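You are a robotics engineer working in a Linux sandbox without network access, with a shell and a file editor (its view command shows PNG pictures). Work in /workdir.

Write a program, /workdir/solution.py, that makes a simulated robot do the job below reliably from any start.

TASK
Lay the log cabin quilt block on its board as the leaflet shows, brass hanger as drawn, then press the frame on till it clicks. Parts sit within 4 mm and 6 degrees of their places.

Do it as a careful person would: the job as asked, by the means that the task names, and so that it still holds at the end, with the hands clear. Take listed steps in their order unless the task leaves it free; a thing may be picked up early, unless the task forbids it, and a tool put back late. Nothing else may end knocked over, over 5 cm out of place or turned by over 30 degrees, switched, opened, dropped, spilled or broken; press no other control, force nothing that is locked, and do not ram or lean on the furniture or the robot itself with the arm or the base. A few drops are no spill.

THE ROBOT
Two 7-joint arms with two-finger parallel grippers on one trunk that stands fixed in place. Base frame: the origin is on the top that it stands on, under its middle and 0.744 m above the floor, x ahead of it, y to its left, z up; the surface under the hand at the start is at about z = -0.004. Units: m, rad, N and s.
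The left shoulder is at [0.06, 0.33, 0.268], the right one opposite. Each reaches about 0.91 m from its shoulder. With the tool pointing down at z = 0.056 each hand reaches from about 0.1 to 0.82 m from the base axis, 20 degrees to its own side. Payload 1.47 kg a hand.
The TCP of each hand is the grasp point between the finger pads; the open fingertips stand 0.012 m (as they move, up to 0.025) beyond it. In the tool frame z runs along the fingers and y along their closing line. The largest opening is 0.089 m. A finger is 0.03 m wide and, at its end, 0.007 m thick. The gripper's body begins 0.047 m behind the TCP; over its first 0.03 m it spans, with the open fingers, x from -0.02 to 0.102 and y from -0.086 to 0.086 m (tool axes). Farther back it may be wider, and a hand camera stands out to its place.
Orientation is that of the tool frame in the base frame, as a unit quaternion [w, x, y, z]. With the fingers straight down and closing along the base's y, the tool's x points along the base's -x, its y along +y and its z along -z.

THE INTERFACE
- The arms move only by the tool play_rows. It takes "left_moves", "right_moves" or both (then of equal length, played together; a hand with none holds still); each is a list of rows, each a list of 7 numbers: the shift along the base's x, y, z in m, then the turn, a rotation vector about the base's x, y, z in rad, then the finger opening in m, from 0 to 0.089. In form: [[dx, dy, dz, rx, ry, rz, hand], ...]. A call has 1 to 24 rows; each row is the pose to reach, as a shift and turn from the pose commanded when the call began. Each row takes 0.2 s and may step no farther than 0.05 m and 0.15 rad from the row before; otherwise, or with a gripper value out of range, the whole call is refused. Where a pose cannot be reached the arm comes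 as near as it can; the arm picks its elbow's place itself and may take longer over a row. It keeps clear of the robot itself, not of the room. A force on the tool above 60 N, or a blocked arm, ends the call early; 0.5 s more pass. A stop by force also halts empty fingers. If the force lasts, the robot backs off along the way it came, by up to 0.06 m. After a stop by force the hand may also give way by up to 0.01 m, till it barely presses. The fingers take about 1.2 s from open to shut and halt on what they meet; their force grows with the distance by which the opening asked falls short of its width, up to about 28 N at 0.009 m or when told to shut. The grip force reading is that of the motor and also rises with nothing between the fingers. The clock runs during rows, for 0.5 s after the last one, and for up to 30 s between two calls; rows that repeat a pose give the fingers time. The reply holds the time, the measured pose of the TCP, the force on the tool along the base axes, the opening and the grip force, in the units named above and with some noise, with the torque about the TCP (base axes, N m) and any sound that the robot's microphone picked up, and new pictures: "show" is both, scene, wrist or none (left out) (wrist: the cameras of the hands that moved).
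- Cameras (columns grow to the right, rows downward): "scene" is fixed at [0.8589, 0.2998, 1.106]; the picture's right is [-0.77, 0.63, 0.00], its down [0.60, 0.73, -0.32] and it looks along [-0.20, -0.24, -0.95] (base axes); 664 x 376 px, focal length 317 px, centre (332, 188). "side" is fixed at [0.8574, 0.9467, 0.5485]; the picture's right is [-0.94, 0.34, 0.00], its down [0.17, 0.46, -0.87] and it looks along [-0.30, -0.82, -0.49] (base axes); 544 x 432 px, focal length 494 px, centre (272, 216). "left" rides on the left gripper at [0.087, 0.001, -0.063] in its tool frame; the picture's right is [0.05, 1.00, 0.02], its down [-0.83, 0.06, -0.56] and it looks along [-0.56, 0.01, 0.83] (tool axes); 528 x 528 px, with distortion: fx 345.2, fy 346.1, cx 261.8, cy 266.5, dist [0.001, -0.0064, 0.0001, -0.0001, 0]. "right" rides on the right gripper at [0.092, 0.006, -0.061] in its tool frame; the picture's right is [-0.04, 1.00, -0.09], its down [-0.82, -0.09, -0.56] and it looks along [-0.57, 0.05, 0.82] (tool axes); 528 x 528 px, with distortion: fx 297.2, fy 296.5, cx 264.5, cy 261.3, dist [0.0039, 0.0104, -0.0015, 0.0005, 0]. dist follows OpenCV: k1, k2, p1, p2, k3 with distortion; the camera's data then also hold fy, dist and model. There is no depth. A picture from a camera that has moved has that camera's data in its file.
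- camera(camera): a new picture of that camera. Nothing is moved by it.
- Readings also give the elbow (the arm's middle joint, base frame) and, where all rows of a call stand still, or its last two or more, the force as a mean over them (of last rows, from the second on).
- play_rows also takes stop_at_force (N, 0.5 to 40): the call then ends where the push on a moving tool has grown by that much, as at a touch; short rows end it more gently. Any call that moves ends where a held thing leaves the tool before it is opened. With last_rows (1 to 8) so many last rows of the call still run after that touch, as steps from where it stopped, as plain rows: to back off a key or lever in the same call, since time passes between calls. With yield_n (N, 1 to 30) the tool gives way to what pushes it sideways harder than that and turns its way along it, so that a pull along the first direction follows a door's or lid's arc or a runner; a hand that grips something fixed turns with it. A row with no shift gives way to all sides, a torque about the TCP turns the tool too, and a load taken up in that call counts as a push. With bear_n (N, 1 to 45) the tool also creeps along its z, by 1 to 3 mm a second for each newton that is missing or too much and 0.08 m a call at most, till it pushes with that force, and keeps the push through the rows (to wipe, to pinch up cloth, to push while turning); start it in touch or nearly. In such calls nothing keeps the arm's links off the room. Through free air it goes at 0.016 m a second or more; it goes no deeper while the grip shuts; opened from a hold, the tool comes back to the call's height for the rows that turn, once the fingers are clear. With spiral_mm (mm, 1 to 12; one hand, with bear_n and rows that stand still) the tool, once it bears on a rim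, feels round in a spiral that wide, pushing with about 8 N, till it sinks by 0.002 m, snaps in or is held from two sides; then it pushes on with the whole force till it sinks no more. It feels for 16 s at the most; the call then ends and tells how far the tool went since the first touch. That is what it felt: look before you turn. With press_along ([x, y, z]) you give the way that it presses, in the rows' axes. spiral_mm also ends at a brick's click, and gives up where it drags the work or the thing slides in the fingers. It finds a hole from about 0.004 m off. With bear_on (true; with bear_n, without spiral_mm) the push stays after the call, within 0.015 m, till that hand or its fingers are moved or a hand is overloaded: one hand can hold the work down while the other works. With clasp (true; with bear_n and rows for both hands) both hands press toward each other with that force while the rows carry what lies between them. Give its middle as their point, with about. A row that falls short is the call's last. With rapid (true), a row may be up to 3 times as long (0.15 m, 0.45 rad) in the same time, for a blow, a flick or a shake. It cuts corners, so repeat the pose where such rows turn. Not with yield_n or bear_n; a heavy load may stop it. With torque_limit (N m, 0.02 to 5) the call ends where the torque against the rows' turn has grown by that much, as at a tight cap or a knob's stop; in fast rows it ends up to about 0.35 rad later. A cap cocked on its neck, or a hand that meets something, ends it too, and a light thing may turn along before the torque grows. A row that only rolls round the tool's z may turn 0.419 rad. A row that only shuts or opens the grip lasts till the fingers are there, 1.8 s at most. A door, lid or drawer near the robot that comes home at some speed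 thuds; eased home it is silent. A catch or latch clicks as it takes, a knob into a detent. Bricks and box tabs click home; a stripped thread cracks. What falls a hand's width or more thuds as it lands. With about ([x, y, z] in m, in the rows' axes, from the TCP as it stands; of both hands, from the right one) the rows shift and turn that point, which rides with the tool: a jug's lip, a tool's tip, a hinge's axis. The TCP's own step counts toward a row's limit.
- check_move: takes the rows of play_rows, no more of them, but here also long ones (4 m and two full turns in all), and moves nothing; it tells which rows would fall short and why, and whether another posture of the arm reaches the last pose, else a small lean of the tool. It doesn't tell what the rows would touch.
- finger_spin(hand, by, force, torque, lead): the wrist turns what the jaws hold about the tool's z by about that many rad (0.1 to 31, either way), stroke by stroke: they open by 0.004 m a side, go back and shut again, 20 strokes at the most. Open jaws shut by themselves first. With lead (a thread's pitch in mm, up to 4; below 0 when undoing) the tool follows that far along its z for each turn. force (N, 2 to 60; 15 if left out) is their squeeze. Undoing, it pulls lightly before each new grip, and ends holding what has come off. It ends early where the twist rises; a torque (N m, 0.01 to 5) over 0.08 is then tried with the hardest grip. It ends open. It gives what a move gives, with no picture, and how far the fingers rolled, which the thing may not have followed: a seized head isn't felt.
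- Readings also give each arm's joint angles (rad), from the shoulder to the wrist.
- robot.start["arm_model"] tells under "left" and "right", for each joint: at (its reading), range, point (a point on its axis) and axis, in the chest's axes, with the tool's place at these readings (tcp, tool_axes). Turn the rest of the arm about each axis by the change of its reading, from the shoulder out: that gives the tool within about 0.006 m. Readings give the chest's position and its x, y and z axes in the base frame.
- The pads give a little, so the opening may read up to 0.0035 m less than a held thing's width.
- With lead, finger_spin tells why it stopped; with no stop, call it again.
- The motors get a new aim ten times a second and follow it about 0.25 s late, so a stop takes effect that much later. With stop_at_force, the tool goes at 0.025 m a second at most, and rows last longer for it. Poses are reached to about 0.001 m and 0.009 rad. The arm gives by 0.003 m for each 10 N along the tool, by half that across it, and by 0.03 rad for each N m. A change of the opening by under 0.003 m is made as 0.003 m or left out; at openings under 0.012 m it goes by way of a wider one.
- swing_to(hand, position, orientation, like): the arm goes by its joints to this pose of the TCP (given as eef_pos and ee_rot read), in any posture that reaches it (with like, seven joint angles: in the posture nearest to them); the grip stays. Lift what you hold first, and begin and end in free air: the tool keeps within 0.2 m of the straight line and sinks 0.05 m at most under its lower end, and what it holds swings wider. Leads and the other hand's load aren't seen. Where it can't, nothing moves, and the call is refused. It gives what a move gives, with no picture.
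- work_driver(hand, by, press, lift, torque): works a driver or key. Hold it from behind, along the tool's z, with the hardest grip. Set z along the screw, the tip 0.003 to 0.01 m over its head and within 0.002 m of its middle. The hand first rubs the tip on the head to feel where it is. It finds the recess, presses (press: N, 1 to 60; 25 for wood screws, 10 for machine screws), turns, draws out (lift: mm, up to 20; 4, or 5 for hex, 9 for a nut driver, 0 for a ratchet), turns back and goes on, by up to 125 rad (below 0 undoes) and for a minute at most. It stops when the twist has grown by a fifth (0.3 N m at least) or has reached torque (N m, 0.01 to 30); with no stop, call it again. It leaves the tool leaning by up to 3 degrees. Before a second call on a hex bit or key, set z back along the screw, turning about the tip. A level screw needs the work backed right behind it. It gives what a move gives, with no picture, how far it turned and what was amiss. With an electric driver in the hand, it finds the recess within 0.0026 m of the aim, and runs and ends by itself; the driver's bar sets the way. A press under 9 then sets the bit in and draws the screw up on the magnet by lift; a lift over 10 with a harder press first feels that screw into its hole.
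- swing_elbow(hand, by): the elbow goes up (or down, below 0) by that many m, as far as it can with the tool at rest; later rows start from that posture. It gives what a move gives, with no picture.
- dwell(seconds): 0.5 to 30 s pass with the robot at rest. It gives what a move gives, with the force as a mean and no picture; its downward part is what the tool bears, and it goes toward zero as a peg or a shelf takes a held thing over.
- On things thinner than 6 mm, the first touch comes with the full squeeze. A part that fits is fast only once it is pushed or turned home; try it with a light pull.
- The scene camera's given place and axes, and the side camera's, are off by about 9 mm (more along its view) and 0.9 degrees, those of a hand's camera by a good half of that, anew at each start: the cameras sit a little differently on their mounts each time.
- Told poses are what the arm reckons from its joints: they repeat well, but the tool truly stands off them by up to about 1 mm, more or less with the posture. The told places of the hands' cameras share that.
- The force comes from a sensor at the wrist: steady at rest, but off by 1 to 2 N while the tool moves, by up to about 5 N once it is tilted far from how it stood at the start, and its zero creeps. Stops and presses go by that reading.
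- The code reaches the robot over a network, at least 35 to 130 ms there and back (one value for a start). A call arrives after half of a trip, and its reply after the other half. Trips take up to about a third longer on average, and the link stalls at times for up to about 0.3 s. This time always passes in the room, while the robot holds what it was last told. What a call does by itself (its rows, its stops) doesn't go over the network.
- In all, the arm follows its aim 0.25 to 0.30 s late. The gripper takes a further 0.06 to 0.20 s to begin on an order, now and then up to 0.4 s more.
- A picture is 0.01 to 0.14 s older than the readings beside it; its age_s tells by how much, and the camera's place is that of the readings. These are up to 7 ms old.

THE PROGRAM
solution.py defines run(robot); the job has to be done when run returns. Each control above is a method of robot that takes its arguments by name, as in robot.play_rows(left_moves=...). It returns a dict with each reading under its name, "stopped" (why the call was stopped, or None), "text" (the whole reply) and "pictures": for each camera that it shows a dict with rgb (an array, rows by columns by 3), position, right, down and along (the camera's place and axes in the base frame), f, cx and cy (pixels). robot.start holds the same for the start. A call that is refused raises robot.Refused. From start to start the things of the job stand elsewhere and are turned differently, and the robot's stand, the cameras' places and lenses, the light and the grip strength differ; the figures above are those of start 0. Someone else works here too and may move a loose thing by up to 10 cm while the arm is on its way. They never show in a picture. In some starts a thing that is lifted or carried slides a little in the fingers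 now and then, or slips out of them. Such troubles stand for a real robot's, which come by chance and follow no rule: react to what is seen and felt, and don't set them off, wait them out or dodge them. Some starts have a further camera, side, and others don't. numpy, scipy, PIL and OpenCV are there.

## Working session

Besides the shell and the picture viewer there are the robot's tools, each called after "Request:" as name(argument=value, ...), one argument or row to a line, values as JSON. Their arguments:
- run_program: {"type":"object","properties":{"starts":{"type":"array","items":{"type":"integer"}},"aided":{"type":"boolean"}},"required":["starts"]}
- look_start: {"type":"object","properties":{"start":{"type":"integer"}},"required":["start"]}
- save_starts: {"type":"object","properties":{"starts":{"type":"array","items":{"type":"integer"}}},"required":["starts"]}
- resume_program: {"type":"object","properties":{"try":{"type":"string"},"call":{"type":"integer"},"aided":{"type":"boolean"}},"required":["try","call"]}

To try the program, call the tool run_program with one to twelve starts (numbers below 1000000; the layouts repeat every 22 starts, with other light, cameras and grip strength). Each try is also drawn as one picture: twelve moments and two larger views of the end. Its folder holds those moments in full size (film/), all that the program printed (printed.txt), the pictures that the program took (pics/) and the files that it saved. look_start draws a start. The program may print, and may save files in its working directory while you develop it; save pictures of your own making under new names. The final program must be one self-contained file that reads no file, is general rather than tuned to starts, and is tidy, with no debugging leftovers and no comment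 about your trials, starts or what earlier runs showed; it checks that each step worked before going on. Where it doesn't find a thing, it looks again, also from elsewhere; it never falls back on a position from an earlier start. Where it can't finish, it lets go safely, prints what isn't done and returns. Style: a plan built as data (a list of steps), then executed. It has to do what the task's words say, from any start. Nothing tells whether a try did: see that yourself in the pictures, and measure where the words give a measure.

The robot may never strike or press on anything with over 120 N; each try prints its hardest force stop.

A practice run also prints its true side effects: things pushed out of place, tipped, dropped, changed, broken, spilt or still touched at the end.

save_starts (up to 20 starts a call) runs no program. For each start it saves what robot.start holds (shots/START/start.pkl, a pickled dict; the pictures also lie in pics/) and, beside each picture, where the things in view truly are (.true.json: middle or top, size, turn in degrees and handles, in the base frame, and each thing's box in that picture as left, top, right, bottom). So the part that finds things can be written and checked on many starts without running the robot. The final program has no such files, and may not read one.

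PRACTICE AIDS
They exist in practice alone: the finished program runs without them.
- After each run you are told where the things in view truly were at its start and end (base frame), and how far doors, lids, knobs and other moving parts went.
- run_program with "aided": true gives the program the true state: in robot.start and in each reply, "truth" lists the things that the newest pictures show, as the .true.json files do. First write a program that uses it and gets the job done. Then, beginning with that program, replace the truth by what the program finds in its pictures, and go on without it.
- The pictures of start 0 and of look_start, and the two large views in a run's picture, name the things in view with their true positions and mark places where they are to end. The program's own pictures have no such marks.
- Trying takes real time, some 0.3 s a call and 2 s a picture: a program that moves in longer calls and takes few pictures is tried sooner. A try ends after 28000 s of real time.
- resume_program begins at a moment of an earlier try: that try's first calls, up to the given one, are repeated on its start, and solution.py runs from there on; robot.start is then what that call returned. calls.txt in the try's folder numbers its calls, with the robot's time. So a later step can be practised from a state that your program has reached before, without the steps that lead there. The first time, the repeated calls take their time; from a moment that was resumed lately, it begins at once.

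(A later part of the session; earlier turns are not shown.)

```bash
cd /workdir && sed -n 1,420p src/e_job.py
```

```text
# ---------------------------------------------------------------- the job

HOVER = 0.008
GRIP_DEPTH = 0.0075
CARRY = 0.045
SQUEEZE = 0.007
# A part goes in this far clear of its neighbours, and is then moved this far past touching them.
STAND_OFF, NUDGE = 0.004, 0.0015
DIP = 0.0035
# The reach that an arm must have to spare to pick a thing up, and to work it into its seat.
TO_PICK, TO_SEAT = 0.02, 0.033
TRIES = 12

Grip = namedtuple("Grip", "point width")


def name(thing):
    return thing if isinstance(thing, str) else f"{thing.colour} {thing.length} x {thing.width} piece"


def require(condition, complaint):
    if not condition:
        raise Trouble(complaint)


def grip_on(body):
    """Where a body is gripped from above, across its y: a piece at its middle, the frame at a bar's."""
    if body.thing == "frame":
        return Grip(body.world([0, BAR, FRAME_TOP]), (PLATE - WINDOW) * body.scale)
    return Grip(body.world(Z * THICK / 2), 2 * half_size(body.thing)[1] * body.scale)


def quarter_turns(body):
    return [replace(body, axes=body.axes @ turned(Z * k * np.pi / 2)) for k in range(4)]


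def facing(body, yaw):
    """The body turned by quarters to come nearest to a yaw."""
    return min(quarter_turns(body), key=lambda turn: abs(wrap(turn.yaw - yaw)))


def tilted(body, pivot, turn, shift):
    """The pose of a body turned about a point and then shifted."""
    spin = turned(turn)
    return Pose(pivot + spin @ (body.position - pivot) + shift, spin @ body.axes)


def shows_fabric(view, body):
    print("     fabric", tint_misfit(body.thing, top_tints(view, body).mean(0)).round(1))  # DEV
    return tint_misfit(body.thing, top_tints(view, body).mean(0)) < 6


class Bench:
    """Finds the things on the table and keeps track of them."""

    def __init__(self, robot):
        self.robot = robot
        self.arms = [Arm(robot, side) for side in ("left", "right")]
        self.failures = 0
        self.surveys = 0
        self.overview = {}
        self.board = None
        self.board_lost = False
        self.work_area = None
        self.loose = {}
        self.laid = []

    @property
    def scale(self):
        return self.board.scale

    @property
    def table(self):
        return self.board.position[2]

    def tray_top(self, position):
        """The place at the height of a piece's top in a tray."""
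        return at_height(position, self.table + TRAY_FLOOR + THICK * self.scale)

    def seat(self, thing):
        """Where a thing belongs; a piece lies snug against its outer neighbour."""
        if thing == "frame":
            return replace(self.board, thing=thing, position=self.board.world(Z * FLOOR))
        pitch, out = CELL - PLAY, np.array(thing.out)
        middle = [thing.x * pitch, thing.y * pitch, FLOOR + THICK / 2] + out * (POCKET - 4 * pitch)
        return Body(thing, self.board.world(middle), self.board.axes @ turned(Z * out[0] * np.pi / 2), self.scale)

    def block_boxes(self, margin, but=None):
        return [box for piece in self.laid if piece != but for box in self.seat(piece).boxes(margin)]

    def use(self, arm):
        """Work with this arm from now on, with the other one out of its way."""
        for other in self.arms:
            if other is not arm:
                other.park()
        self.arm = arm
        return arm

    def arm_for(self, place, seat=None):
        """The arm that best reaches a place, if possible one that can also work at a seat."""
        def merit(arm):
            if seat is not None and self.can_seat(arm, seat) and arm.spare_reach(place) > TO_PICK:
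                return 1 + min(arm.spare_reach(place) - TO_PICK, arm.spare_reach(seat) - TO_SEAT)
            return arm.spare_reach(place)

        return max(self.arms, key=merit)

    def can_seat(self, arm, seat):
        return arm.spare_reach(seat) > TO_SEAT or arm is self.arm_for(seat)

    def look_around(self, place):
        return self.arm.look_at(place, self.arm.bearing(place), 0.32, slant=0.55)

    def survey(self):
        """Picture the whole table with both hand cameras, from other places each time."""
        bearings = np.array([0.6, -0.1, -0.8]) + 0.3 * np.sin(2 * self.surveys)
        self.surveys += 1
        self.overview = {arm: self.use(arm).sweep(bearings) for arm in self.arms}

    # ---- the board

    def find_board(self):
        self.survey()
        score, board = max((spot_square(view, "board", at_height(view.eye, 0.0), 0.35)
                            for views in self.overview.values() for view in views), key=lambda found: found[0])
        print("board", score, board.position)  # DEV
        require(score > 0.3, "no board is in sight")
        self.measure_board(self.arm_for(board.position), board.position, feel=True)

    def match_cameras(self):
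        if self.failures:
            self.refind_board()
        self.measure_board(next(arm for arm in self.arms if not arm.mount.any()), self.board.position, feel=False)

    def measure_board(self, arm, centre, feel):
        """Find the board's place and size, and the error of the camera's mount, from views all round."""
        self.use(arm)
        views, boards, height = [], [], centre[2]
        for twist, above, aside in [(1.5, 0.30, 0), (2.3, 0.22, 0.03), (0.5, 0.17, -0.03),
                                    (-0.7, 0.28, 0.06), (-1.5, 0.19, 0), (-2.3, 0.28, -0.06)]:
            yaw = arm.bearing(centre) + twist
            if min(other.radius(centre + 0.13 * turned(Z * yaw)[:, 0]) for other in self.arms) < 0.2:
                continue
            view = arm.look_at(centre, yaw, above, aside=aside)
            board = search(view, spot_square(view, "board", centre, 0.12)[1], 0.012, 0.05, 0.1, 5)
            board, share = refine(view, search(view, board, 0.003, 0.01, 0.02, 3), ANYHOW)
            print("cal", board.position, round(board.scale, 3), round(share, 2))  # DEV
            if share > 0.5:
                views.append(view)
                boards.append(board)
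                centre = at_height(board.position, height)
        require(len(views) >= 3, "the board's edges don't show")
        if feel:
            floor = arm.feel_top(centre + Z * FLOOR, arm.bearing(centre), 0.025)
            require(floor is not None, "the board wasn't felt")
            height = floor - FLOOR * boards[0].scale
        mount, board, error = calibrate(views, boards, height)
        print("mount", mount, board.position, board.scale, error)  # DEV
        require(error < 0.6, "the pictures of the board disagree")
        board = turned_to_hanger(views, board)
        require(board, "the hanger doesn't show")
        arm.mount, self.board = mount, board
        for view in self.overview[arm]:
            view.remount(mount)

    def follow_board(self, view, guesses=(), screens=()):
        """Bring the board's place up to date."""
        known, fits = self.board, []
        for self.board in [*guesses, known]:
            fits.append(refine(view, self.board, LEVEL, (6, 3, 2), [*screens, *self.block_boxes(0.002)]))
        board, share = max(fits, key=lambda fit: fit[1])
        print("   board", [round(f[1], 2) for f in fits], known.local(board.position)[:2] * 1e3, round(wrap(board.yaw - known.yaw), 4))  # DEV
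        self.board_lost = share < 0.4
        require(not self.board_lost, "the board isn't where it was")
        self.board = board

    def look_at_board(self):
        view = self.arm.look_at(self.board.position, self.arm.easy_yaw(self.board.position, self.arm.yaw), 0.2)
        self.follow_board(view, [search(view, self.board, 0.008, 0.04, screens=self.block_boxes(0.002))])
        return view

    def refind_board(self):
        """Find the board after it has been moved: by its first piece if that is laid."""
        self.use(self.arm_for(self.board.position))
        view = self.look_around(self.board.position)
        if self.laid:
            seat = self.seat(self.laid[0])
            found = Overhead(view, grip_on(seat).point, 0.2).spot(seat.thing, self.scale)
            guesses = [self.board.relative_to(seat).carried_by(facing(body, seat.yaw)) for _, body in found]
        else:
            guesses = [facing(spot_square(view, "board", self.board.position, 0.13, self.scale)[1], self.board.yaw)]
        guesses = [replace(guess, position=at_height(guess.position, self.table)) for guess in guesses]
        self.follow_board(view, [search(view, guess, 0.006, 0.04) for guess in guesses])
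        if not self.laid:
            self.board = turned_to_hanger([view], self.board) or self.board

    # ---- the loose parts

    def overheads(self):
        return [Overhead(view, self.tray_top(arm.polar(0.5, arm.bearing(view.eye), 0.0)), 0.36)
                for arm, views in self.overview.items() for view in views]

    def is_known(self, body):
        """Whether a sighting is only the board, or a laid piece of the same fabric."""
        if body.thing == "frame":
            return "frame" not in self.loose and norm(body.position - self.board.position) < 0.1
        alike = [self.seat(piece) for piece in self.laid if piece.colour == body.thing.colour]
        return any((abs(seat.local(body.position)[:2]) < [0.025, 0.008]).all() for seat in alike)

    def sightings(self, overheads, thing):
        """Where the pictures show a loose thing, the clearest first, as (clearness, body)."""
        found = []
        for overhead in overheads:
            found += [(score, body) for score, body in overhead.spot(thing, self.scale)
                      if score > 0.2 and not self.is_known(body)]
            if any(score > 0.9 for score, _ in found):
                break
        return sorted(found, key=lambda sighting: -sighting[0])

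    def find_parts(self):
        if self.failures:
            self.survey()
        overheads = self.overheads()
        for thing in [*PIECES, "frame"]:
            for score, body in self.sightings(overheads, thing)[:1]:
                print(name(thing), round(score, 2), body.position)  # DEV
                self.loose[thing] = body
        require(self.loose, "no parts are in sight")
        corners = self.board.world(list(product((PLATE, -PLATE), (PLATE, -PLATE), [0])))
        self.work_area = Delaunay(np.r_[corners, [body.position for body in self.loose.values()]][:, :2])

    def guesses(self, thing):
        """Places to look for a thing: where it was, what shows round there, and what a new survey shows."""
        if thing in self.loose:
            yield self.loose[thing]
            place = self.tray_top(self.loose[thing].position)
            yield from (body for _, body in self.sightings([Overhead(self.look_around(place), place, 0.22)], thing)[:2])
        self.survey()
        yield from (body for _, body in self.sightings(self.overheads(), thing)[:3])

    def locate(self, thing):
        """Find a loose thing from close by, with the arm that is to take it."""
        for guess in self.guesses(thing):
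            arm = self.use(self.arm_for(guess.position, self.seat(thing).position))
            yaw = arm.easy_yaw(guess.position, guess.yaw + 0.5 * np.sin(2 * self.failures))
            view = arm.look_at(guess.position, yaw, 0.27 if thing == "frame" else 0.2, slant=0.5)
            levels = (Overhead(view, self.tray_top(guess.position) + Z * up, 0.13) for up in (0, 0.012, 0.024))
            for score, body in self.sightings(levels, thing)[:1]:
                print("   close", arm.side, round(score, 2), body.position, (body.position - guess.position) * 1e3)  # DEV
                if score > 0.6 - 0.05 * self.failures:
                    self.loose[thing] = body
                    return body
            if thing != "frame" and norm(guess.position - self.board.position) < PLATE and shows_fabric(view, guess):
                return guess
        raise Trouble(f"the {name(thing)} wasn't found")

    def free_spot(self, body):
        """A bare place for a piece, in reach of this arm and of the one that is to lay it."""
        arms = self.arm, self.arm_for(self.seat(body.thing).position)
        centre = self.board.position + 0.17 * unit(at_height(body.position - self.board.position, 0.0))
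        view = self.look_around(centre)
        taken = [box for other in (self.board, *self.loose.values()) for box in other.boxes(0.002)]
        step = 0.002
        footprint = np.ones(np.ceil(2 * (half_size(body.thing)[1::-1] * self.scale + [0.013, 0.008]) / step).astype(int))
        best = (1.0, None)
        for yaw in np.arange(0, np.pi, np.pi / 12):
            grid = plan_grid(centre, 0.25, step, yaw)
            plan = tint(cv2.GaussianBlur(view.sample(view.project(grid)), (0, 0), 1.5))
            busy = np.where(view.sees(grid, taken), norm(np.dstack(np.gradient(plan, axis=(0, 1)))), 1.0)
            cost = cv2.dilate(busy, footprint, borderValue=1.0) + 0.1 * norm(grid - centre)
            spare = np.min([arm.spare_reach(grid) for arm in arms], 0)
            cost[(spare < TO_PICK + 0.01) | (self.work_area.find_simplex(grid[..., :2]) < 0)] = 1.0
            if cost.min() < best[0]:
                best = cost.min(), Pose(grid.reshape(-1, 3)[cost.argmin()] + Z * THICK / 2, turned(Z * yaw))
        print("   spot", round(best[0], 3), best[1] and (best[1].position, round(heading(best[1].axes[:, 0]), 2)))  # DEV
        require(best[1], "there is no bare place to set it down")
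        return best[1]


class Job(Bench):
    """Handles the parts."""

    def __init__(self, robot):
        super().__init__(robot)
        self.homes = {}
        self.as_gripped = None
        self.going_in = None

    # ---- picking up and putting down

    def lies_flat(self, body):
        underside = body.position[2] - (0 if body.thing == "frame" else THICK * self.scale / 2)
        return underside < self.table + TRAY_FLOOR + 0.002

    def turned_for_grip(self, body):
        """Of the turns that leave a body looking the same, the one whose grip suits the arm best."""
        arm, seat = self.arm, self.seat(body.thing)
        if body.thing == "frame":
            return max(quarter_turns(body), key=lambda frame: min(
                arm.spare_reach(grip_on(place).point) for place in (frame, facing(seat, frame.yaw))))
        return replace(body, axes=turned(Z * arm.easy_yaw(body.position, body.yaw, np.pi / body.thing.width)))

    def felt(self, body):
        """The body at the height at which its top is felt."""
        point = grip_on(body).point
        top = self.arm.feel_top(point, self.arm.easy_yaw(point, body.yaw), 0.012 if self.lies_flat(body) else 0.03)
        require(top is not None, "nothing was felt there")
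        print("   top", round((top - point[2]) * 1e3, 2), round((top - self.table - THICK * self.scale) * 1e3, 2))  # DEV
        return replace(body, position=body.position + Z * (top - point[2]))

    def fetch(self, thing):
        """Get a thing squarely into a hand that reaches its seat, setting it down on the way if need be."""
        seat = self.seat(thing).position
        for _ in range(3):
            body = self.felt(self.turned_for_grip(self.locate(thing)))
            spot = None if self.lies_flat(body) else self.homes.get(thing)
            if thing != "frame" and not spot and not (self.lies_flat(body) and self.can_seat(self.arm, seat)):
                spot = self.free_spot(body)
            self.homes[thing] = spot or Pose(body.position, body.axes)
            self.pick_up(body)
            if not spot:
                return
            self.put_down()
        raise Trouble("it doesn't come to lie where it can be taken")

    def pick_up(self, body):
        arm, grip, flat = self.arm, grip_on(body), self.lies_flat(body)
        opening, yaw = grip.width + (0.006 if flat else 0.014), arm.easy_yaw(grip.point, body.yaw)
        arm.hover(grip.point + Z * HOVER, yaw, opening)
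        view = arm.look()
        before = body  # DEV
        body, share = refine(view, search(view, body, 0.008, 0.02 if flat else 0.1, steps=8), LEVEL)
        plainly = share if body.thing == "frame" else clearness(view, body)
        print("   hover", round(share, 2), round(plainly, 2), before.local(body.position) * 1e3, round(wrap(body.yaw - before.yaw), 4))  # DEV
        lenient = body.thing != "frame" and (not flat or self.failures > 2)
        require(plainly > 0.3 or lenient and shows_fabric(view, body), "it isn't under the fingers")
        grip = grip_on(body)
        arm.move(arm.tips_at(grip.point + Z * HOVER, yaw + wrap(body.yaw - yaw, np.pi), opening), rest=1)
        arm.lower(HOVER + GRIP_DEPTH + (0 if flat else 0.004))
        if arm.tip_corners()[:, 2].mean() > grip.point[2] - 0.005:
            self.make_room(body)
            raise Trouble("the fingers had no room beside it")
        arm.set_fingers(grip.width - SQUEEZE)
        print("   gap", arm.gap, round(grip.width, 4), round((grip.point[2] - arm.tip_corners()[:, 2].mean()) * 1e3, 1))  # DEV
        if abs(arm.gap - grip.width) > (0.002 if flat else 0.005):
            arm.set_fingers(opening)
            raise Trouble("the fingers didn't close on its width")
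        # The pads turn the thing square to themselves and centre it.
        across = arm.pose.axes[:, 1] * np.sign(arm.pose.axes[:, 1] @ body.axes[:, 1])
        squared = tilted(body, grip.point, np.cross(body.axes[:, 1], across),
                         across * (across @ (arm.pose.position - grip.point)))
        view = arm.look()
        before = replace(body, **squared._asdict())  # DEV
        body, share = refine(view, replace(body, **squared._asdict()), IN_GRIP)
        print("   held", round(share, 2), before.local(body.position) * 1e3, rotvec(before.axes.T @ body.axes), body.relative_to(arm.pose).position * 1e3)  # DEV
        arm.held, self.as_gripped = body.relative_to(arm.pose), (view, body)
        arm.shift(Z * CARRY, pace=0.015)

    def check_grip(self, view):
        before, body = self.as_gripped
        require(slip(before, view, body) < 2.5, "it slid in the fingers")

    def release(self):
        arm, body = self.arm, self.arm.load
        arm.set_fingers(grip_on(body).width + 0.005)
        arm.held, self.loose[body.thing] = None, replace(body, axes=turned(Z * body.yaw))
        arm.shift(Z * 0.02, pace=0.01)

    def put_down(self):
        """Set the held thing down at its home."""
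        arm, body, home = self.arm, self.arm.load, self.homes[self.arm.held.thing]
        yaw = heading(home.axes[:, 0])
        yaw = body.yaw + wrap(yaw - body.yaw, np.pi / 2) if body.thing == "frame" else arm.easy_yaw(home.position, yaw)
        height = max(body.position[2], home.position[2] + CARRY)
        arm.shift(Z * (height - body.position[2]), pace=0.015)
        arm.move(arm.holding_at(Pose(at_height(home.position, height), turned(Z * yaw))), pace=0.03, rest=1)
        arm.lower(height - home.position[2] + 0.003)
        print("   put", (arm.load.position - home.position) * 1e3)  # DEV
        self.release()

    def make_room(self, body):
        """Slide a thing sideways, away from what lies in the fingers' way."""
        arm, grip, side = self.arm, grip_on(body), body.axes[:, 1]
        yaw = arm.easy_yaw(grip.point, body.yaw)
        blocked = arm.feel_top(grip.point + side * (grip.width / 2 + PAD_THICK + 0.002), yaw, HOVER) is not None
        print("   room", blocked)  # DEV
        require(arm.feel_top(grip.point, yaw, HOVER) is not None, "nothing was felt there")
        away = side * (-0.011 if blocked else 0.011)
        arm.drag(*([away] if self.failures < 2 else [2 * away, -away]))

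    def recover(self):
        """Get the hands off the work, and put back what is held."""
        arm = self.arm
        if arm.held and arm.gap < grip_on(arm.load).width - 0.005:
            self.loose[arm.held.thing] = replace(arm.load, axes=turned(Z * arm.load.yaw))
            arm.held = None
        for hand in self.arms:
            if hand.pose.position[2] < HIGH - 0.05:
                hand.back_off()
        if arm.held:
            self.put_down()

    def start_over(self):
        self.recover()
        if self.board_lost:
            self.refind_board()

    # ---- the block

    def draw_board_near(self):
        """If a seat lies at the very end of both arms' reach, draw the board a little nearer by its rim."""
        seats = [self.seat(piece).position for piece in PIECES]
        if all(self.arm_for(seat).spare_reach(seat) > TO_SEAT for seat in seats):
            return
        arm, side = self.use(self.arm_for(self.board.position)), facing(self.board, np.pi / 2)
        inside = side.world([0, POCKET - PAD_THICK - 0.006, FLOOR + 0.003 + HOVER])
        if not self.failures and arm.feel_top(inside, arm.easy_yaw(inside, side.yaw), HOVER) is None:
```

```bash
cd /workdir && sed -n 420,640p src/e_job.py; cat src/dev.py
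```

```text
        if not self.failures and arm.feel_top(inside, arm.easy_yaw(inside, side.yaw), HOVER) is None:
            arm.push(0.032 * side.axes[:, 1])
            arm.push(-STAND_OFF * side.axes[:, 1])
        self.refind_board()

    def lay(self, piece):
        print("LAY", name(piece))  # DEV
        if self.going_in != piece:
            self.fetch(piece)
            if not self.insert(piece):
                self.put_down()
                self.tighten_block()
                raise Trouble("it didn't go in")
            self.going_in = piece
        laid = self.settle(piece) and (self.looks_laid(self.look_at_board(), piece)
                                       or self.settle(piece) and shows_fabric(self.look_at_board(), self.seat(piece)))
        self.going_in = None
        require(laid, "it doesn't lie in its place")
        self.laid.append(piece)
        del self.loose[piece]

    def insert(self, piece):
        """Put the held piece in: one end first, against the wall there, then down and outward. Returns if it went."""
        arm, half = self.arm, half_size(piece) * self.scale
        yaw = arm.easy_yaw(self.seat(piece).position, self.seat(piece).yaw, np.pi / piece.width)
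        wall = (THICK if self.laid else RIM_TOP - FLOOR) * self.scale
        slack = (POCKET - (8 - piece.length) * (CELL - PLAY) / 2) * self.scale - half[0]
        dipped, slope = wall - DIP, min(DIP / half[0], 0.09)
        outward = self.board.axes @ piece.out
        forward = np.cross(Z, outward)

        def over_seat(height, ahead, out=-STAND_OFF, tilt=0.0):
            seat = facing(self.seat(piece), yaw)
            return arm.holding_at(tilted(seat, seat.position + forward * half[0] - Z * half[2], -tilt * outward,
                                         height * Z + ahead * forward + out * outward))

        inward = -min(norm(self.board.local(self.seat(piece).position)[:2]), arm.spare_reach(self.seat(piece).position) / 2)
        for height, out in (CARRY - FLOOR, inward), (wall + 0.012, -STAND_OFF):
            arm.move(over_seat(height, slack - STAND_OFF, out, slope), pace=0.03, rest=1)
            view = arm.look()
            self.check_grip(view)
            self.follow_board(view, screens=arm.load.boxes(0.002))
        arm.move(over_seat(wall + 0.004, slack - STAND_OFF, tilt=slope))
        if arm.lower(0.004 + DIP):
            print("   stuck")  # DEV
            return False
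        arm.push((STAND_OFF + NUDGE) * forward)
        touching = (arm.pose.position - over_seat(dipped, 0.0, tilt=slope).position) @ forward
        print("   pushed", arm.read("ft_force"), round((touching - slack) * 1e3, 2))  # DEV
        # Beside another piece, the outer finger lands on that before the held one reaches the floor.
        deep = DIP if piece in PIECES[:4] else dipped - 0.003
        # An end that rubs on its way down jams, so it first backs off by a middling, a narrow or a wide gap.
        for ahead in touching - np.array([0.0009, 0.0001, 0.0019]):
            arm.move(over_seat(dipped, ahead, tilt=slope), pace=0.002)
            arm.move(over_seat(dipped, ahead), over_seat(-0.003, ahead), pace=0.0015, stop_at_force=TOUCH)
            height = arm.load.position[2] - self.seat(piece).position[2]
            print("   down", round(height * 1e3, 2), arm.read("ft_force"), arm.read("torque"), round((arm.aim.position - arm.pose.position) @ forward * 1e3, 2))  # DEV
            if height < deep:
                break
        if height > dipped + 0.0008:
            return False
        arm.shift(Z * 0.001)
        arm.push((STAND_OFF + NUDGE) * outward)
        self.release()
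        return True

    def settle(self, piece):
        """Feel whether a piece lies flat in its seat; if so, slide it snug against its outer neighbour."""
        seat, outward = self.seat(piece), self.board.axes @ piece.out
        point = grip_on(seat).point - 0.002 * outward
        top = self.arm.feel_top(point, self.arm.easy_yaw(point, seat.yaw, np.pi / piece.width), THICK)
        print("   felt", top and round((top - point[2]) * 1e3, 2))  # DEV
        flat = top is not None and abs(top - point[2]) < 0.002
        if flat:
            self.arm.drag(STAND_OFF * outward)
        return flat

    def looks_laid(self, view, piece):
        """Whether the view shows a piece well within 4 mm and 6 degrees of its seat."""
        seat = self.seat(piece)
        body, share = refine(view, seat, LEVEL, screens=self.block_boxes(-0.001, piece) + self.board.boxes(-0.001))
        print("   laid", round(share, 2), seat.local(body.position)[:2] * 1e3, round(wrap(body.yaw - seat.yaw), 4))  # DEV
        return (share > 0.2 and (abs(seat.local(body.position)[:2]) < [0.003, 0.002]).all()
                and abs(wrap(body.yaw - seat.yaw)) < np.radians(4) and shows_fabric(view, body))

    def tighten_block(self):
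        self.use(self.arm_for(self.board.position))
        for piece in self.laid[-4:]:
            self.look_at_board()
            self.settle(piece)

    def check_block(self):
        """Look the whole block over, and lay again what has been taken from it."""
        self.refind_board()
        view = self.look_at_board()
        self.laid = [piece for piece in self.laid if self.looks_laid(view, piece) or self.settle(piece)]
        for piece in PIECES:
            if piece not in self.laid:
                self.lay(piece)

    # ---- the frame

    def set_frame(self):
        """Hook a far corner of the frame over the board's rim, draw it in, and let the frame down level."""
        print("LAY frame")  # DEV
        self.fetch("frame")
        arm, yaw = self.arm, self.arm.load.yaw
        rim, dip, slope = (RIM_TOP - FLOOR) * self.scale, 0.005, 0.04

        def over_seat(height, out, tilt=0.0):
            seat = facing(self.seat("frame"), yaw)
            corner = seat.axes @ (X - Y)
            return arm.holding_at(tilted(seat, seat.world(RIM_OUT * (X - Y)), tilt * np.cross(Z, corner),
                                         height * Z + out * corner))

        arm.move(over_seat(CARRY, 0.0), pace=0.02, rest=1)
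        view = arm.look()
        frame, share = refine(view, arm.load, IN_GRIP, (5, 2))
        print("   carried", round(share, 2), arm.load.local(frame.position) * 1e3, rotvec(arm.load.axes.T @ frame.axes))  # DEV
        require(share > 0.5, "it slid in the fingers")
        arm.held = frame.relative_to(arm.pose)
        self.board_lost = sum(shows_fabric(view, self.seat(piece)) for piece in PIECES[-5:]) < 3
        require(not self.board_lost, "the board isn't where it was")
        for hand in self.arms:
            hand.clicked = False
        arm.move(over_seat(rim + 0.012, STAND_OFF, slope), pace=0.01)
        require(not arm.lower(0.012 + dip), "its corner didn't go over the rim")
        arm.move(over_seat(rim - dip, -0.0018, slope), pace=0.001, stop_at_force=FIRM)
        print("   drawn", arm.read("ft_force"))  # DEV
        arm.move(over_seat(rim - dip, -0.0018), over_seat(0.0, -0.0018), pace=0.001, stop_at_force=TOUCH)
        print("   down", self.seat("frame").local(arm.load.position) * 1e3, arm.load.axes[2])  # DEV
        self.release()
        for side in quarter_turns(self.see_frame()):
            point = grip_on(side).point
            top = arm.feel_top(point, arm.easy_yaw(point, side.yaw), 0.02)
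            print("   bar", top and round((top - point[2]) * 1e3, 2))  # DEV
            require(top is not None and abs(top - point[2]) < 0.004, "it doesn't sit round the rim")

    def see_frame(self):
        """The frame on the board, at the height of its seat."""
        seat = self.seat("frame")
        view = self.arm.look_at(seat.position, self.arm.bearing(seat.position), 0.27, slant=0.5)
        guesses = seat, spot_square(view, "frame", seat.position, 0.12, self.scale)[1]
        frame, share = max((refine(view, search(view, guess, 0.008, 0.04), LEVEL) for guess in guesses),
                           key=lambda fit: fit[1])
        print("   frame", round(share, 2), seat.local(frame.position) * 1e3)  # DEV
        require(share > 0.3, "the frame doesn't show on the board")
        return frame

    def press_frame(self):
        """Press on two opposite sides at once, harder and harder till it clicks."""
        frame = self.see_frame()
        spots = [frame.world([x * BAR, y * BAR, FRAME_TOP]) for x, y in product((-1, 0, 1), repeat=2) if x or y]

        def merit(pair):
            spare = min(arm.spare_reach(spot) for arm, spot in zip(self.arms, pair))
            return min(spare, TO_SEAT) + 0.02 * unit(pair[0] - pair[1])[1]

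        pair = sorted(zip(spots, spots[::-1]), key=merit, reverse=True)[self.failures % 2]
        for arm, spot, splay in zip(self.arms, pair, (0.2, -0.2)):
            arm.hover(spot + Z * 0.012, heading(pair[0] - pair[1]) - np.pi / 2 + splay, 0.0)
        require(all(arm.lower(0.016) for arm in self.arms), "the frame wasn't felt")
        still = [[0.0] * 7] * 8
        for force in (5, 10, 16, 24, 34, 44):
            reply = self.robot.play_rows(left_moves=still, right_moves=still, bear_n=force)
            for arm in self.arms:
                arm.note(reply)
            print("   press", force, [(arm.read("ft_force"), (arm.tip_corners().mean(0) - spot) * 1e3) for arm, spot in zip(self.arms, pair)], reply.get("heard"))  # DEV
            if reply["stopped"] or any(arm.clicked for arm in self.arms):
                break
        self.recover()
        require(any(arm.clicked for arm in self.arms), "no click was heard")

    def withdraw(self):
        self.recover()
        for arm in self.arms:
            arm.park()


# ---------------------------------------------------------------- the plan

Step = namedtuple("Step", "what action arguments", defaults=[()])
WITHDRAW = Step("take the hands clear", Job.withdraw)
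PLAN = [
    Step("find the board and its hanger", Job.find_board),
    Step("match the other hand's camera to the board", Job.match_cameras),
    Step("find the parts", Job.find_parts),
    Step("bring the board within reach", Job.draw_board_near),
    *(Step(f"lay the {name(piece)}", Job.lay, (piece,)) for piece in PIECES),
    Step("check the block", Job.check_block),
    Step("set the frame on", Job.set_frame),
    Step("press the frame till it clicks", Job.press_frame),
    WITHDRAW,
]


def carry_out(job, step):
    """Try a step until it has worked. Returns whether it did."""
    for failures in range(TRIES):
        job.failures = failures
        try:
            if failures:
                job.start_over()
            step.action(job, *step.arguments)
            checkpoint(job)  # DEV
            return True
        except (Trouble, job.robot.Refused) as trouble:
            print(f"Couldn't {step.what} yet: {trouble}")
    return False


def run(robot):
    job = Job(robot)
    for done, step in enumerate(PLAN):
        if skip(job, done): continue  # DEV
        if not carry_out(job, step):
            carry_out(job, WITHDRAW)
            print("Not done: " + "; ".join(left.what for left in PLAN[done:]))
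            return
    print("The block is laid and the frame has clicked on.")

# ---- dev harness
import pickle as _pk, time as _time, builtins as _bi
class _Rec:
    def __init__(s, robot):
        s._r=robot; s.start=robot.start; s.Refused=robot.Refused; s.log=[]; s.t=0; s.truth=robot.start.get('truth')
        s._add('start',{},robot.start)
    def _add(s,name,kw,r):
        q=dict(r)
        if q.get('pictures'):
            q['pictures']={c:{**p,'rgb':cv2.imencode('.png',p['rgb'],[cv2.IMWRITE_PNG_COMPRESSION,1])[1]} for c,p in q['pictures'].items()}
            s.truth=r.get('truth')
            for p in r['pictures'].values(): p['call']=len(s.log)
        s.t=r.get('time',s.t); s.log.append((name,kw,q))
    def __getattr__(s,name):
        f=getattr(s._r,name)
        def call(**kw):
            try: r=f(**kw)
            except s.Refused as e:
                s.log.append((name,kw,{'refused':str(e)})); raise
            s._add(name,kw,r); return r
        return call
_f=lambda b:(tuple(b.thing) if not isinstance(b.thing,str) else b.thing,b.position,b.axes,b.scale)
_g=lambda t:Body(t[0] if isinstance(t[0],str) else Piece(*t[0]),*t[1:])
_step=[0,0]
def checkpoint(job):
    _pk.dump(dict(board=_f(job.board),loose=[_f(b) for b in job.loose.values()],laid=len(job.laid),arms=[(a.mount,a.parked,a.opening,tuple(a.aim)) for a in job.arms],t=job.robot.t,step=_step[0],arm=job.arms.index(job.arm),area=job.work_area and job.work_area.points,pose=job.arm.pose.position),open(f'ck{len(job.robot.log)-1}.pkl','wb'))
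def restore(job,d):
    job.board=_g(d['board']); job.loose={b.thing:b for b in map(_g,d['loose'])}; job.laid=PIECES[:d['laid']]; job.arm=job.arms[d['arm']]
    if d['area'] is not None: job.work_area=Delaunay(d['area'])
    for a,x in zip(job.arms,d['arms']): a.mount,a.parked,a.opening=x[:3]; a.aim=Pose(*x[3])
    _step[1]=d['step']+1
def resume(job):
    import glob
    C=[(f,_pk.load(open(f,'rb'))) for f in glob.glob('/workdir/runs/*/ck*.pkl')]
    f,d=min([c for c in C if 'step' in c[1]],key=lambda c:abs(c[1]['t']-job.robot.t)*1e-4+sum(norm(x[3][0]-a.pose.position) for a,x in zip(job.arms,c[1]['arms'])))
    print('resume',f); restore(job,d)
    for a in job.arms: print('MOUNT',a.side,a.mount)
def skip(job,k):
    if k==0 and job.robot.t>5: resume(job)
    _step[0]=k; return k<_step[1]
_run=run
def run(robot):
    global print, refine
    rec=_Rec(robot); t0=_time.time()
    np.set_printoptions(precision=4,suppress=True,linewidth=200)
    print=lambda *a: _bi.print(f'[{len(rec.log)-1} {rec.t:.0f}s]',*a,file=open('dbg.txt','a'))
    fits=[]; _refine=refine
    def refine(view,body,*a,**k):
        b,q=_refine(view,body,*a,**k); fits.append((view.picture.get('call'),b.thing if isinstance(b.thing,str) else tuple(b.thing),b.position,b.axes,b.scale,q,body.position,body.axes)); return b,q
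    try: _run(rec)
    except Trouble as e: print('TROUBLE',e)
    finally:
        _pk.dump(fits,open('fits.pkl','wb')); _pk.dump(rec.log,open('log.pkl','wb')); _bi.print('MB',__import__('resource').getrusage(0).ru_maxrss//1024,'real',round(_time.time()-t0),open('dbg.txt').read().count('Couldn'),open('dbg.txt').read().split('\n')[-2][:70])
```

```bash
cd /workdir && cat src/b_view.py src/c_spot.py
```

```text
# ---------------------------------------------------------------- pictures and edge fitting

class View:
    """A picture with its camera's pose, corrected by the mount's error (turn, then shift)."""

    def __init__(self, picture, mount=np.zeros(6), screens=()):
        self.picture = picture
        self.image = picture["rgb"].astype(np.float32)
        self.screens = list(screens)
        self.remount(mount)

    def remount(self, mount):
        told = np.array([self.picture[key] for key in ("right", "down", "along")]).T
        told = turned(rotvec(told))
        self.eye = self.picture["position"] + told @ mount[3:]
        self.axes = told @ turned(mount[:3])

    def project(self, points):
        lens = self.picture
        seen = (points - self.eye) @ self.axes
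        depth = np.maximum(seen[..., 2], 0.2 * norm(seen) + 1e-6)
        x, y = seen[..., 0] / depth, seen[..., 1] / depth
        k1, k2, p1, p2, k3 = lens.get("dist", np.zeros(5))
        r2 = x * x + y * y
        gain = 1 + r2 * (k1 + np.minimum(r2, 2) * (k2 + np.minimum(r2, 2) * k3))
        u = x * gain + 2 * p1 * x * y + p2 * (r2 + 2 * x * x)
        v = y * gain + 2 * p2 * x * y + p1 * (r2 + 2 * y * y)
        return np.stack([lens["f"] * u + lens["cx"], lens.get("fy", lens["f"]) * v + lens["cy"]], -1)

    def inside(self, pixels, margin=1):
        size = np.array(self.image.shape[1::-1])
        return ((pixels >= margin) & (pixels <= size - 1 - margin)).all(-1)

    def sees(self, points, screens=(), margin=1):
        shown = self.inside(self.project(points), margin)
        return shown & ~hidden(self.eye, points, [*self.screens, *screens])

    def sample(self, pixels, image=None):
        image = self.image if image is None else image
        grid = pixels.astype(np.float32).reshape(len(pixels), -1, 2)
        values = cv2.remap(image, grid, None, cv2.INTER_LINEAR, borderMode=cv2.BORDER_REPLICATE)
        return values.reshape(*pixels.shape[:-1], -1)


Outline = namedtuple("Outline", "point along normal kind")
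TOP_EDGE, CREASE, FLANK_EDGE = range(3)
Marks = namedtuple("Marks", "point normal pixel rows outline")
PALE = np.array([0.2, 0.3, 0.5], np.float32)

# How freely refine() may shift, turn and rescale a body.
ANYHOW = (0.01, 0.01, 0.01, 0.02, 0.02, 0.03, 0)
LYING = (0.005, 0.005, 0.003, 0, 0, 0.05, 0)
LEVEL = (0.005, 0.005, 0, 0, 0, 0.03, 0)
IN_GRIP = (0.002, 0.001, 0.0005, 0, 0.01, 0.005, 0)


def outline(view, body, screens=()):
    """The edge samples of a body that the view shows, with their normals in the picture."""
    shape = body.shape
    sight = body.local(view.eye) - shape.point
    a, b = (sight * shape.first).sum(1), (sight * shape.second).sum(1)
    slant = np.arctan2(b, a)
    crease = (a > 0) & (b > 0)
    round_by = np.where(crease, np.minimum(slant, 0.6), np.where(a > 0, -slant, np.pi - slant))
    point = shape.point + shape.radius[:, None] * (
        shape.first * (np.sin(round_by) - 1)[:, None] + shape.second * (np.cos(round_by) - 1)[:, None])
    keep = ((a > 0) | (b > 0)) & view.sees(body.world(point), [*screens, *body.boxes(-0.0015)], 4)
    point, along = point[keep], shape.along[keep]
    inward = -np.where((a > 0)[:, None], shape.second, shape.first)[keep]
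    here, ahead, within = (view.project(body.world(point + 0.001 * step)) for step in (0, along, inward))
    normal = unit((ahead - here)[:, ::-1] * [1, -1])
    normal *= np.sign((normal * (within - here)).sum(1))[:, None]
    kind = np.where(crease, CREASE, np.where((a > 0) & (shape.first[:, 2] > 0), TOP_EDGE, FLANK_EDGE))
    return Outline(point, along, normal, kind[keep])


def tint(rgb):
    """Redness, blueness and brightness, on a log scale."""
    return np.log(rgb + 15) @ np.array([[1, 0, 1 / 3], [-1, -1, 1 / 3], [0, 1, 1 / 3]], np.float32)


def top_grid(half, margin):
    """Points over a box's top and a margin round it."""
    return np.array(list(product(*(np.arange(-h - margin, h + margin, 0.0015) for h in half[:2]), half[2:])))


def top_pixels(view, body, margin=0.002):
    """Pixels over a body's top, as far as the view shows it."""
    points = body.world(np.concatenate([centre + top_grid(half, -margin) for centre, half in body.shape.boxes]))
    shown = view.sees(points)
    return view.project(points[shown] if shown.sum() > 8 else points)


def top_tints(view, body):
    return tint(view.sample(top_pixels(view, body)))


def edge_layers(view, body, blur):
    """For each kind of edge, an image that rises across it toward the body's inside."""
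    image = cv2.GaussianBlur(view.image, (0, 0), blur)
    if body.thing == "board":
        return np.dstack([np.log(image @ PALE + 15) / 0.08] * 3)
    tints = tint(image)
    apart = tints - np.median(top_tints(view, body), 0)
    layers = np.dstack([-norm(apart * [1, 1, 0.5]), -0.4 * tints[..., 2], -norm(apart[..., :2])]) / 0.15
    dot = 2 * round(0.004 * view.picture["f"] / norm(body.position - view.eye)) + 1
    filled = cv2.morphologyEx(layers.astype(np.float32), cv2.MORPH_CLOSE,
                              cv2.getStructuringElement(cv2.MORPH_ELLIPSE, (dot, dot)))
    return filled * np.float32([1, -1, 1])


def search(view, body, shift, turn, grow=0.0, steps=7, screens=(), plane=np.eye(3)):
    """The shift, turn and scale that best lay the body's outline on the picture's edges.

    It shifts along the plane's first two axes and turns about its third."""
    edge = outline(view, body, screens)
    if len(edge.point) < 6:
        return body
    arms = body.world(edge.point) - body.position
    blur = max(0.7, 0.5 * shift / steps * view.picture["f"] / norm(body.position - view.eye))
    layers = edge_layers(view, body, blur)
    span = np.linspace(-shift, shift, 2 * steps + 1)
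    shifts = np.array(list(product(span, span, [0]))) @ plane.T
    lever = norm(arms).max() * steps / shift / 1.5
    best = (-np.inf, body)
    for angle, gain in product(*(np.linspace(-r, r, 2 * int(np.ceil(r * lever)) + 1) for r in (turn, grow))):
        spin = turned(plane[:, 2] * angle)
        pixels = view.project(body.position + shifts[:, None] + (1 + gain) * arms @ spin.T)
        step = view.sample(pixels + blur * edge.normal, layers) - view.sample(pixels - blur * edge.normal, layers)
        scores = np.tanh(step[:, np.arange(len(arms)), edge.kind]).sum(1)
        k = scores.argmax()
        if scores[k] > best[0]:
            best = scores[k], Body(body.thing, body.position + shifts[k], spin @ body.axes, body.scale * (1 + gain))
    return best[1]


def find_marks(view, body, reach, screens=()):
    """For each outline sample, the picture's edge within so many pixels of it."""
    edge = outline(view, body, screens)
    if not len(edge.point):
        return Marks(edge.point, edge.normal, edge.normal, edge.kind, edge)
    run = np.linspace(-0.003, 0.003, 7)[None, :, None] * edge.along[:, None]
    pixels = view.project(body.world(edge.point[:, None] + run))
    offsets = np.arange(-reach - 2, reach + 2.01, 0.25)
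    profile = view.sample(pixels[:, :, None] + offsets[:, None] * edge.normal[:, None, None]).mean(1)
    slope = 4 * gaussian_filter1d(profile, 2.5, axis=1, order=1)[:, 8:-8]
    by_light = (edge.kind == CREASE) | (body.thing == "board")
    strength = np.where(by_light[:, None], slope @ PALE, norm(slope))
    peaks = np.pad((strength[:, 1:-1] >= np.maximum(strength[:, :-2], strength[:, 2:])) * strength[:, 1:-1],
                   ((0, 0), (1, 1)))
    # A print has edges too, so a silhouette is the outermost of the strong ones.
    k = np.where(by_light, peaks.argmax(1), (peaks > 0.5 * peaks.max(1, keepdims=True)).argmax(1))
    rows = np.flatnonzero(peaks.max(1) > 2)
    before, peak, after = (strength[rows, k[rows] + d] for d in (-1, 0, 1))
    at = offsets[8 + k[rows]] + 0.125 * (after - before) / (2 * peak - before - after + 1e-6)
    normal = edge.normal[rows]
    return Marks(edge.point[rows], normal, pixels[rows, 3] + at[:, None] * normal, rows, edge)


def misses(view, body, marks):
    return ((view.project(body.world(marks.point)) - marks.pixel) * marks.normal).sum(1)


def softened(pixels):
    """Residuals whose squares grow only slowly for outliers."""
    return np.sign(pixels) * np.sqrt(np.log1p((pixels / 0.5) ** 2))


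def refine(view, body, freedom, reaches=(3, 2), screens=()):
    """Fit a body to the picture's edges; freedom is the expected spread of its seven numbers.

    Returns the body and the share of its outline that lies on edges (lengthwise or crosswise, the lesser)."""
    free = np.flatnonzero(freedom)
    spread = np.eye(7)[:, free] * np.asarray(freedom)[free]
    change = np.zeros(len(free))
    for reach in reaches:
        marks = find_marks(view, body.nudged(spread @ change), reach, screens)
        if len(marks.point) < 5:
            return body, 0.0
        change = least_squares(
            lambda c: np.r_[softened(misses(view, body.nudged(spread @ c), marks)), c], change).x
    body = body.nudged(spread @ change)
    runs = abs(marks.outline.along[:, :2])
    hits = runs[marks.rows[abs(misses(view, body, marks)) < 1.3]]
    return body, float(min((hits.sum(0) + 0.1) / (runs.sum(0) + 0.1)))


def slip(before, after, body):
    """By how many pixels a held body's print has moved between two views of its hand's camera."""
    old, new = (cv2.GaussianBlur(tints, (0, 0), 1.5) - cv2.GaussianBlur(tints, (0, 0), 3.5)
                for tints in (tint(before.image), tint(after.image)))
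    pixels, shifts = top_pixels(before, body, 0.004), np.array(list(product(range(-4, 5), range(-20, 21))))
    pattern, found = before.sample(pixels, old), after.sample(pixels + shifts[:, None], new)
    match = unit(found.reshape(len(shifts), -1)) @ unit((pattern - pattern.mean(0)).ravel())
    print("     slip", shifts[match.argmax()], match.max().round(2), match[len(match) // 2].round(2))  # DEV
    return norm(shifts[match >= match.max() - 0.05]).min()


def calibrate(views, boards, height):
    """The error of a camera's mount and the board's place, from its fits in several views."""
    marks = [find_marks(view, board, 2) for view, board in zip(views, boards)]
    start = Body("board", at_height(boards[0].position, height), turned(Z * boards[0].yaw), boards[0].scale)
    quarters = [turned(Z * (board.yaw - start.yaw - wrap(board.yaw - start.yaw, np.pi / 2))) for board in boards]
    marks = [m._replace(point=m.point @ quarter.T) for m, quarter in zip(marks, quarters)]

    def board_of(numbers):
        return start.nudged(np.r_[numbers[6:8], 0, 0, 0, numbers[8:]])

    def errors(numbers):
        for view in views:
            view.remount(numbers[:6])
        return np.concatenate([misses(view, board_of(numbers), m) for view, m in zip(views, marks)])

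    rough = least_squares(lambda n: np.r_[errors(n), n / 0.02], np.zeros(10), x_scale=0.01).x
    fine = least_squares(lambda n: np.r_[softened(errors(n)), n / 0.02], rough, x_scale=0.01).x
    return fine[:6], board_of(fine), float(np.median(abs(errors(fine))))

# ---------------------------------------------------------------- spotting things

def plan_grid(centre, half, step, yaw=0.0):
    """A level square grid of points; columns run along the yaw."""
    span = np.arange(-half, half + step / 2, step)
    axes = turned(Z * yaw)
    return centre + span[None, :, None] * axes[:, 0] + span[:, None, None] * axes[:, 1]


def spot_square(view, thing, centre, half, scale=1.0):
    """The likeliest place of the empty board or the frame around a point on its support, with a score."""
    step = 0.004

    def sides(image, away, width, other=None):
        """Means along the four sides of a square round each point."""
        bands = cv2.blur(image, (width, 35)), cv2.blur(image if other is None else other, (35, width))
        return np.array([np.roll(band, sign * round(away * scale / step), axis)
                         for band, axis in zip(bands, (1, 0)) for sign in (1, -1)])

    def as_board(plan):
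        """Thin lines on all four sides of a plain middle of the same shade."""
        light = plan[..., 2] + 0.2 * (plan[..., 1] - plan[..., 0])
        slope_y, slope_x = np.clip(np.gradient(light), -0.1, 0.1)
        lines = sides(abs(cv2.blur(slope_x, (1, 15))), RIM_OUT, 9, abs(cv2.blur(slope_y, (15, 1))))
        shade = cv2.blur(light, (25, 25)) - sides(light, RIM_OUT, 3)
        clutter = cv2.blur(np.hypot(slope_x, slope_y), (25, 25))
        return 20 * (np.exp(np.log(lines + 1e-4).mean(0)) - clutter) - 3 * np.maximum(abs(shade) - 0.15, 0).mean(0)

    def as_frame(plan):
        """Four like bars of dark wood that stand out both ways."""
        bars = sides(plan, BAR, 3)
        contrast = np.minimum([norm(bars - sides(plan, BAR + d, 3)) for d in (-0.02, 0.02)], 0.5)
        unlike = norm(bars - bars.mean(0)).max(0) + np.maximum(norm((bars.mean(0) - WALNUT) * [1, 1, 0.5]) - 0.15, 0)
        return 2 * (contrast.mean((0, 1)) + contrast.min((0, 1)) - unlike)

    tints = tint(cv2.GaussianBlur(view.image, (0, 0), 0.7))
    best = (-np.inf, None)
    for yaw in np.arange(0, np.pi / 2, np.pi / 48):
        grid = plan_grid(centre + Z * RIM_TOP, half + 0.13, step, yaw)
        pixels = view.project(grid)
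        scores = (as_frame if thing == "frame" else as_board)(view.sample(pixels, tints))
        scores[(abs(grid - centre)[..., :2].max(-1) > half) | ~view.inside(pixels, 30)] = -np.inf
        k = np.unravel_index(scores.argmax(), scores.shape)
        if scores[k] > best[0]:
            best = float(scores[k]), Body(thing, grid[k] - Z * RIM_TOP, turned(Z * yaw), scale)
    return best


def hanger_evidence(view, board):
    """How plainly the view shows a ring at the hanger's place."""
    rays = np.array([turned(Z * angle)[:, 1] for angle in np.linspace(-2, 2, 21)])
    centres = HANGER_AT + np.array(list(product(*[np.linspace(-0.002, 0.002, 5)] * 2, [0])))[:, None]
    steps = []
    for radius in HANGER_RADII:
        within, without = (tint(view.sample(view.project(board.world(centres + (radius + d) * rays))))
                           for d in (-0.0015, 0.0015))
        steps.append(np.percentile(norm(within - without), 30, axis=1))
    return float(np.min(steps, 0).max() * view.sees(board.world(HANGER_AT)))


def turned_to_hanger(views, board):
    """The board with its y toward the hanger; None if the views leave that in doubt."""
    boards = [replace(board, axes=board.axes @ turned(Z * k * np.pi / 2)) for k in range(4)]
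    evidence = [np.mean([hanger_evidence(view, b) for view in views]) for b in boards]
    print("hanger", np.array(evidence))  # DEV
    return boards[np.argmax(evidence)] if max(evidence) > 1.5 * sorted(evidence)[2] + 0.02 else None


def tint_misfit(piece, tints):
    fabric = FABRICS[piece.colour]
    return norm((tints - fabric.tint) / fabric.spread)


def print_misfit(piece, deviations):
    return norm(np.log((deviations + 0.02) / np.add(FABRICS[piece.colour].print, 0.02))) / 0.25


def clearness(view, body):
    """How clearly the piece's fabric lies at this place and ends at its outline, up to 1."""
    half = half_size(body.thing)
    grid = top_grid(half, 0.03)
    tints = tint(view.sample(view.project(body.world(grid))))
    shown = view.sees(body.world(grid))

    def covered(longer, wider):
        box = Box(body.position, body.axes, body.scale * half + [longer, wider, 0])
        return hidden(view.eye, 2 * body.world(grid) - view.eye, [box])

    top = shown & (abs(grid[:, :2]) < half[:2] - 0.0015).all(1)
    around = shown & ~covered(0.002, 0.002)
    inner = [top & (sign * grid[:, k] > half[k] - 0.009) for k in (0, 1) for sign in (1, -1)]
    outer = [around & covered(*grown) & (sign * grid[:, k] > 0)
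             for k, grown in enumerate([(0.009, -0.002), (-0.002, 0.008)]) for sign in (1, -1)]
    if min(part.sum() for part in inner + outer) < 8:
        return 0.0

    def likeness(part):
        own, other = (np.exp(-cdist(tints[part], tints[pool][::pool.sum() // 300 + 1], "sqeuclidean",
                                    w=[400, 400, 200])).mean(1) + 1e-5 for pool in (top, np.any(outer, 0)))
        return np.mean(own / (own + other))

    misfit = np.hypot(tint_misfit(body.thing, tints[top].mean(0)), print_misfit(body.thing, tints[top].std(0)))
    return float(min(map(likeness, inner)) - max(map(likeness, outer)) - 0.2 * max(misfit - 3.5, 0))


class Overhead:
    """A view redrawn from above, round a point at the height of the pieces' tops."""
    STEP = 0.002

    def __init__(self, view, centre, half):
        self.view, self.centre, self.half = view, centre, half
        fine = plan_grid(centre, half, self.STEP / 2)
        self.grid = fine[::2, ::2]
        colours = view.sample(view.project(fine))
        self.sharp, self.soft, self.broad = (tint(cv2.GaussianBlur(colours, (0, 0), blur)[::2, ::2])
                                             for blur in (0.7, 3.0, 4.5))
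        self.plain = tint(cv2.medianBlur(colours.astype(np.uint8), 13)[::2, ::2].astype(np.float32))
        self.printed = np.sqrt(abs(cv2.blur((self.sharp - self.plain) ** 2, (11, 11))))
        self.shown = view.sees(self.grid)

    def sample(self, layer, points):
        return self.view.sample((points - self.grid[0, 0, :2]) / self.STEP, layer)

    def guesses(self, piece, scale, count=4):
        """Rough places where a bar of the piece's size and colour stands out."""
        pattern = np.array(FABRICS[piece.colour].print)
        likely = self.shown & (tint_misfit(piece, self.broad) < 4.5) & (self.printed > 0.25 * pattern).all(-1)
        likely[::2, ::2] = likely[1::2, 1::2] = False
        tops = self.grid[likely][np.argsort(tint_misfit(piece, self.broad[likely]))[:4000]]
        if not len(tops):
            return
        long, wide, high = half_size(piece) * scale
        cells = np.linspace(0.007 - long, long - 0.007, piece.length + 2)
        rows = np.linspace(0.005 - wide, wide - 0.005, piece.width + 2)
        sides = [[(x, s * wide, 0, s) for x in cells] for s in (1, -1)]
        sides += [[(s * long, y, s, 0) for y in rows] for s in (1, -1)]
        rim = np.concatenate(sides)
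        splits = np.cumsum([len(side) for side in sides])[:-1]
        sight = self.view.eye - tops
        flank = sight[:, :2] * 2 * high / (sight[:, 2:] + 2 * high)
        yaws = np.arange(0, np.pi / piece.width, np.pi / (12 + 4 * piece.length))
        scores = []
        for yaw in yaws:
            spin = turned(Z * yaw)[:2, :2]
            border, out = tops[:, None, :2] + rim[:, :2] @ spin.T, rim[:, 2:] @ spin.T
            inner = self.sample(self.soft, border - 0.007 * out)
            outer = self.sample(self.plain, border + 0.005 * out + flank[:, None] * (flank @ out.T > 0)[..., None])
            mean = inner.mean(1, keepdims=True)
            stands_out = norm((outer - mean) * [1, 1, 0.6])
            strays = np.maximum(norm((inner - mean) * [1, 1, 0.6]) - 0.7 * norm(pattern), 0)
            edge = (stands_out - strays) / (stands_out + strays + 0.12)
            by_side = np.array([part.mean(1) for part in np.split(edge, splits, 1)])
            misfit = np.hypot(tint_misfit(piece, mean[:, 0]),
                              print_misfit(piece, self.sample(self.sharp, border - 0.007 * out).std(1)))
            scores.append(by_side.mean(0) + 0.5 * by_side.min(0) - 0.015 * misfit ** 2)
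        best_yaw, best = yaws[np.argmax(scores, 0)], np.max(scores, 0)
        for _ in range(count):
            k = best.argmax()
            if best[k] > 0.1:
                yield Body(piece, tops[k] - Z * high, turned(Z * best_yaw[k]), scale)
                best[(abs((tops - tops[k]) @ turned(Z * best_yaw[k])) < [long, wide + 0.005, 1]).all(1)] = 0

    def spot(self, thing, scale):
        """The likely places of a piece or the frame, as (clearness, body)."""
        if thing == "frame":
            score, body = spot_square(self.view, thing, self.centre - Z * THICK * scale, self.half, scale)
            if score < 0.2:
                return []
            body, share = refine(self.view, search(self.view, body, 0.012, 0.05), LYING)
            print("     square", round(score, 2), round(share, 2), body.position)  # DEV
            return [(np.sqrt(min(score, 1.0) * share), body)]
        bodies = [refine(self.view, search(self.view, body, 0.012, 1.2 * thing.width / thing.length ** 1.5, steps=8), LYING)[0]
                  for body in self.guesses(thing, scale)]
        return [(clearness(self.view, body), body) for body in bodies]
```

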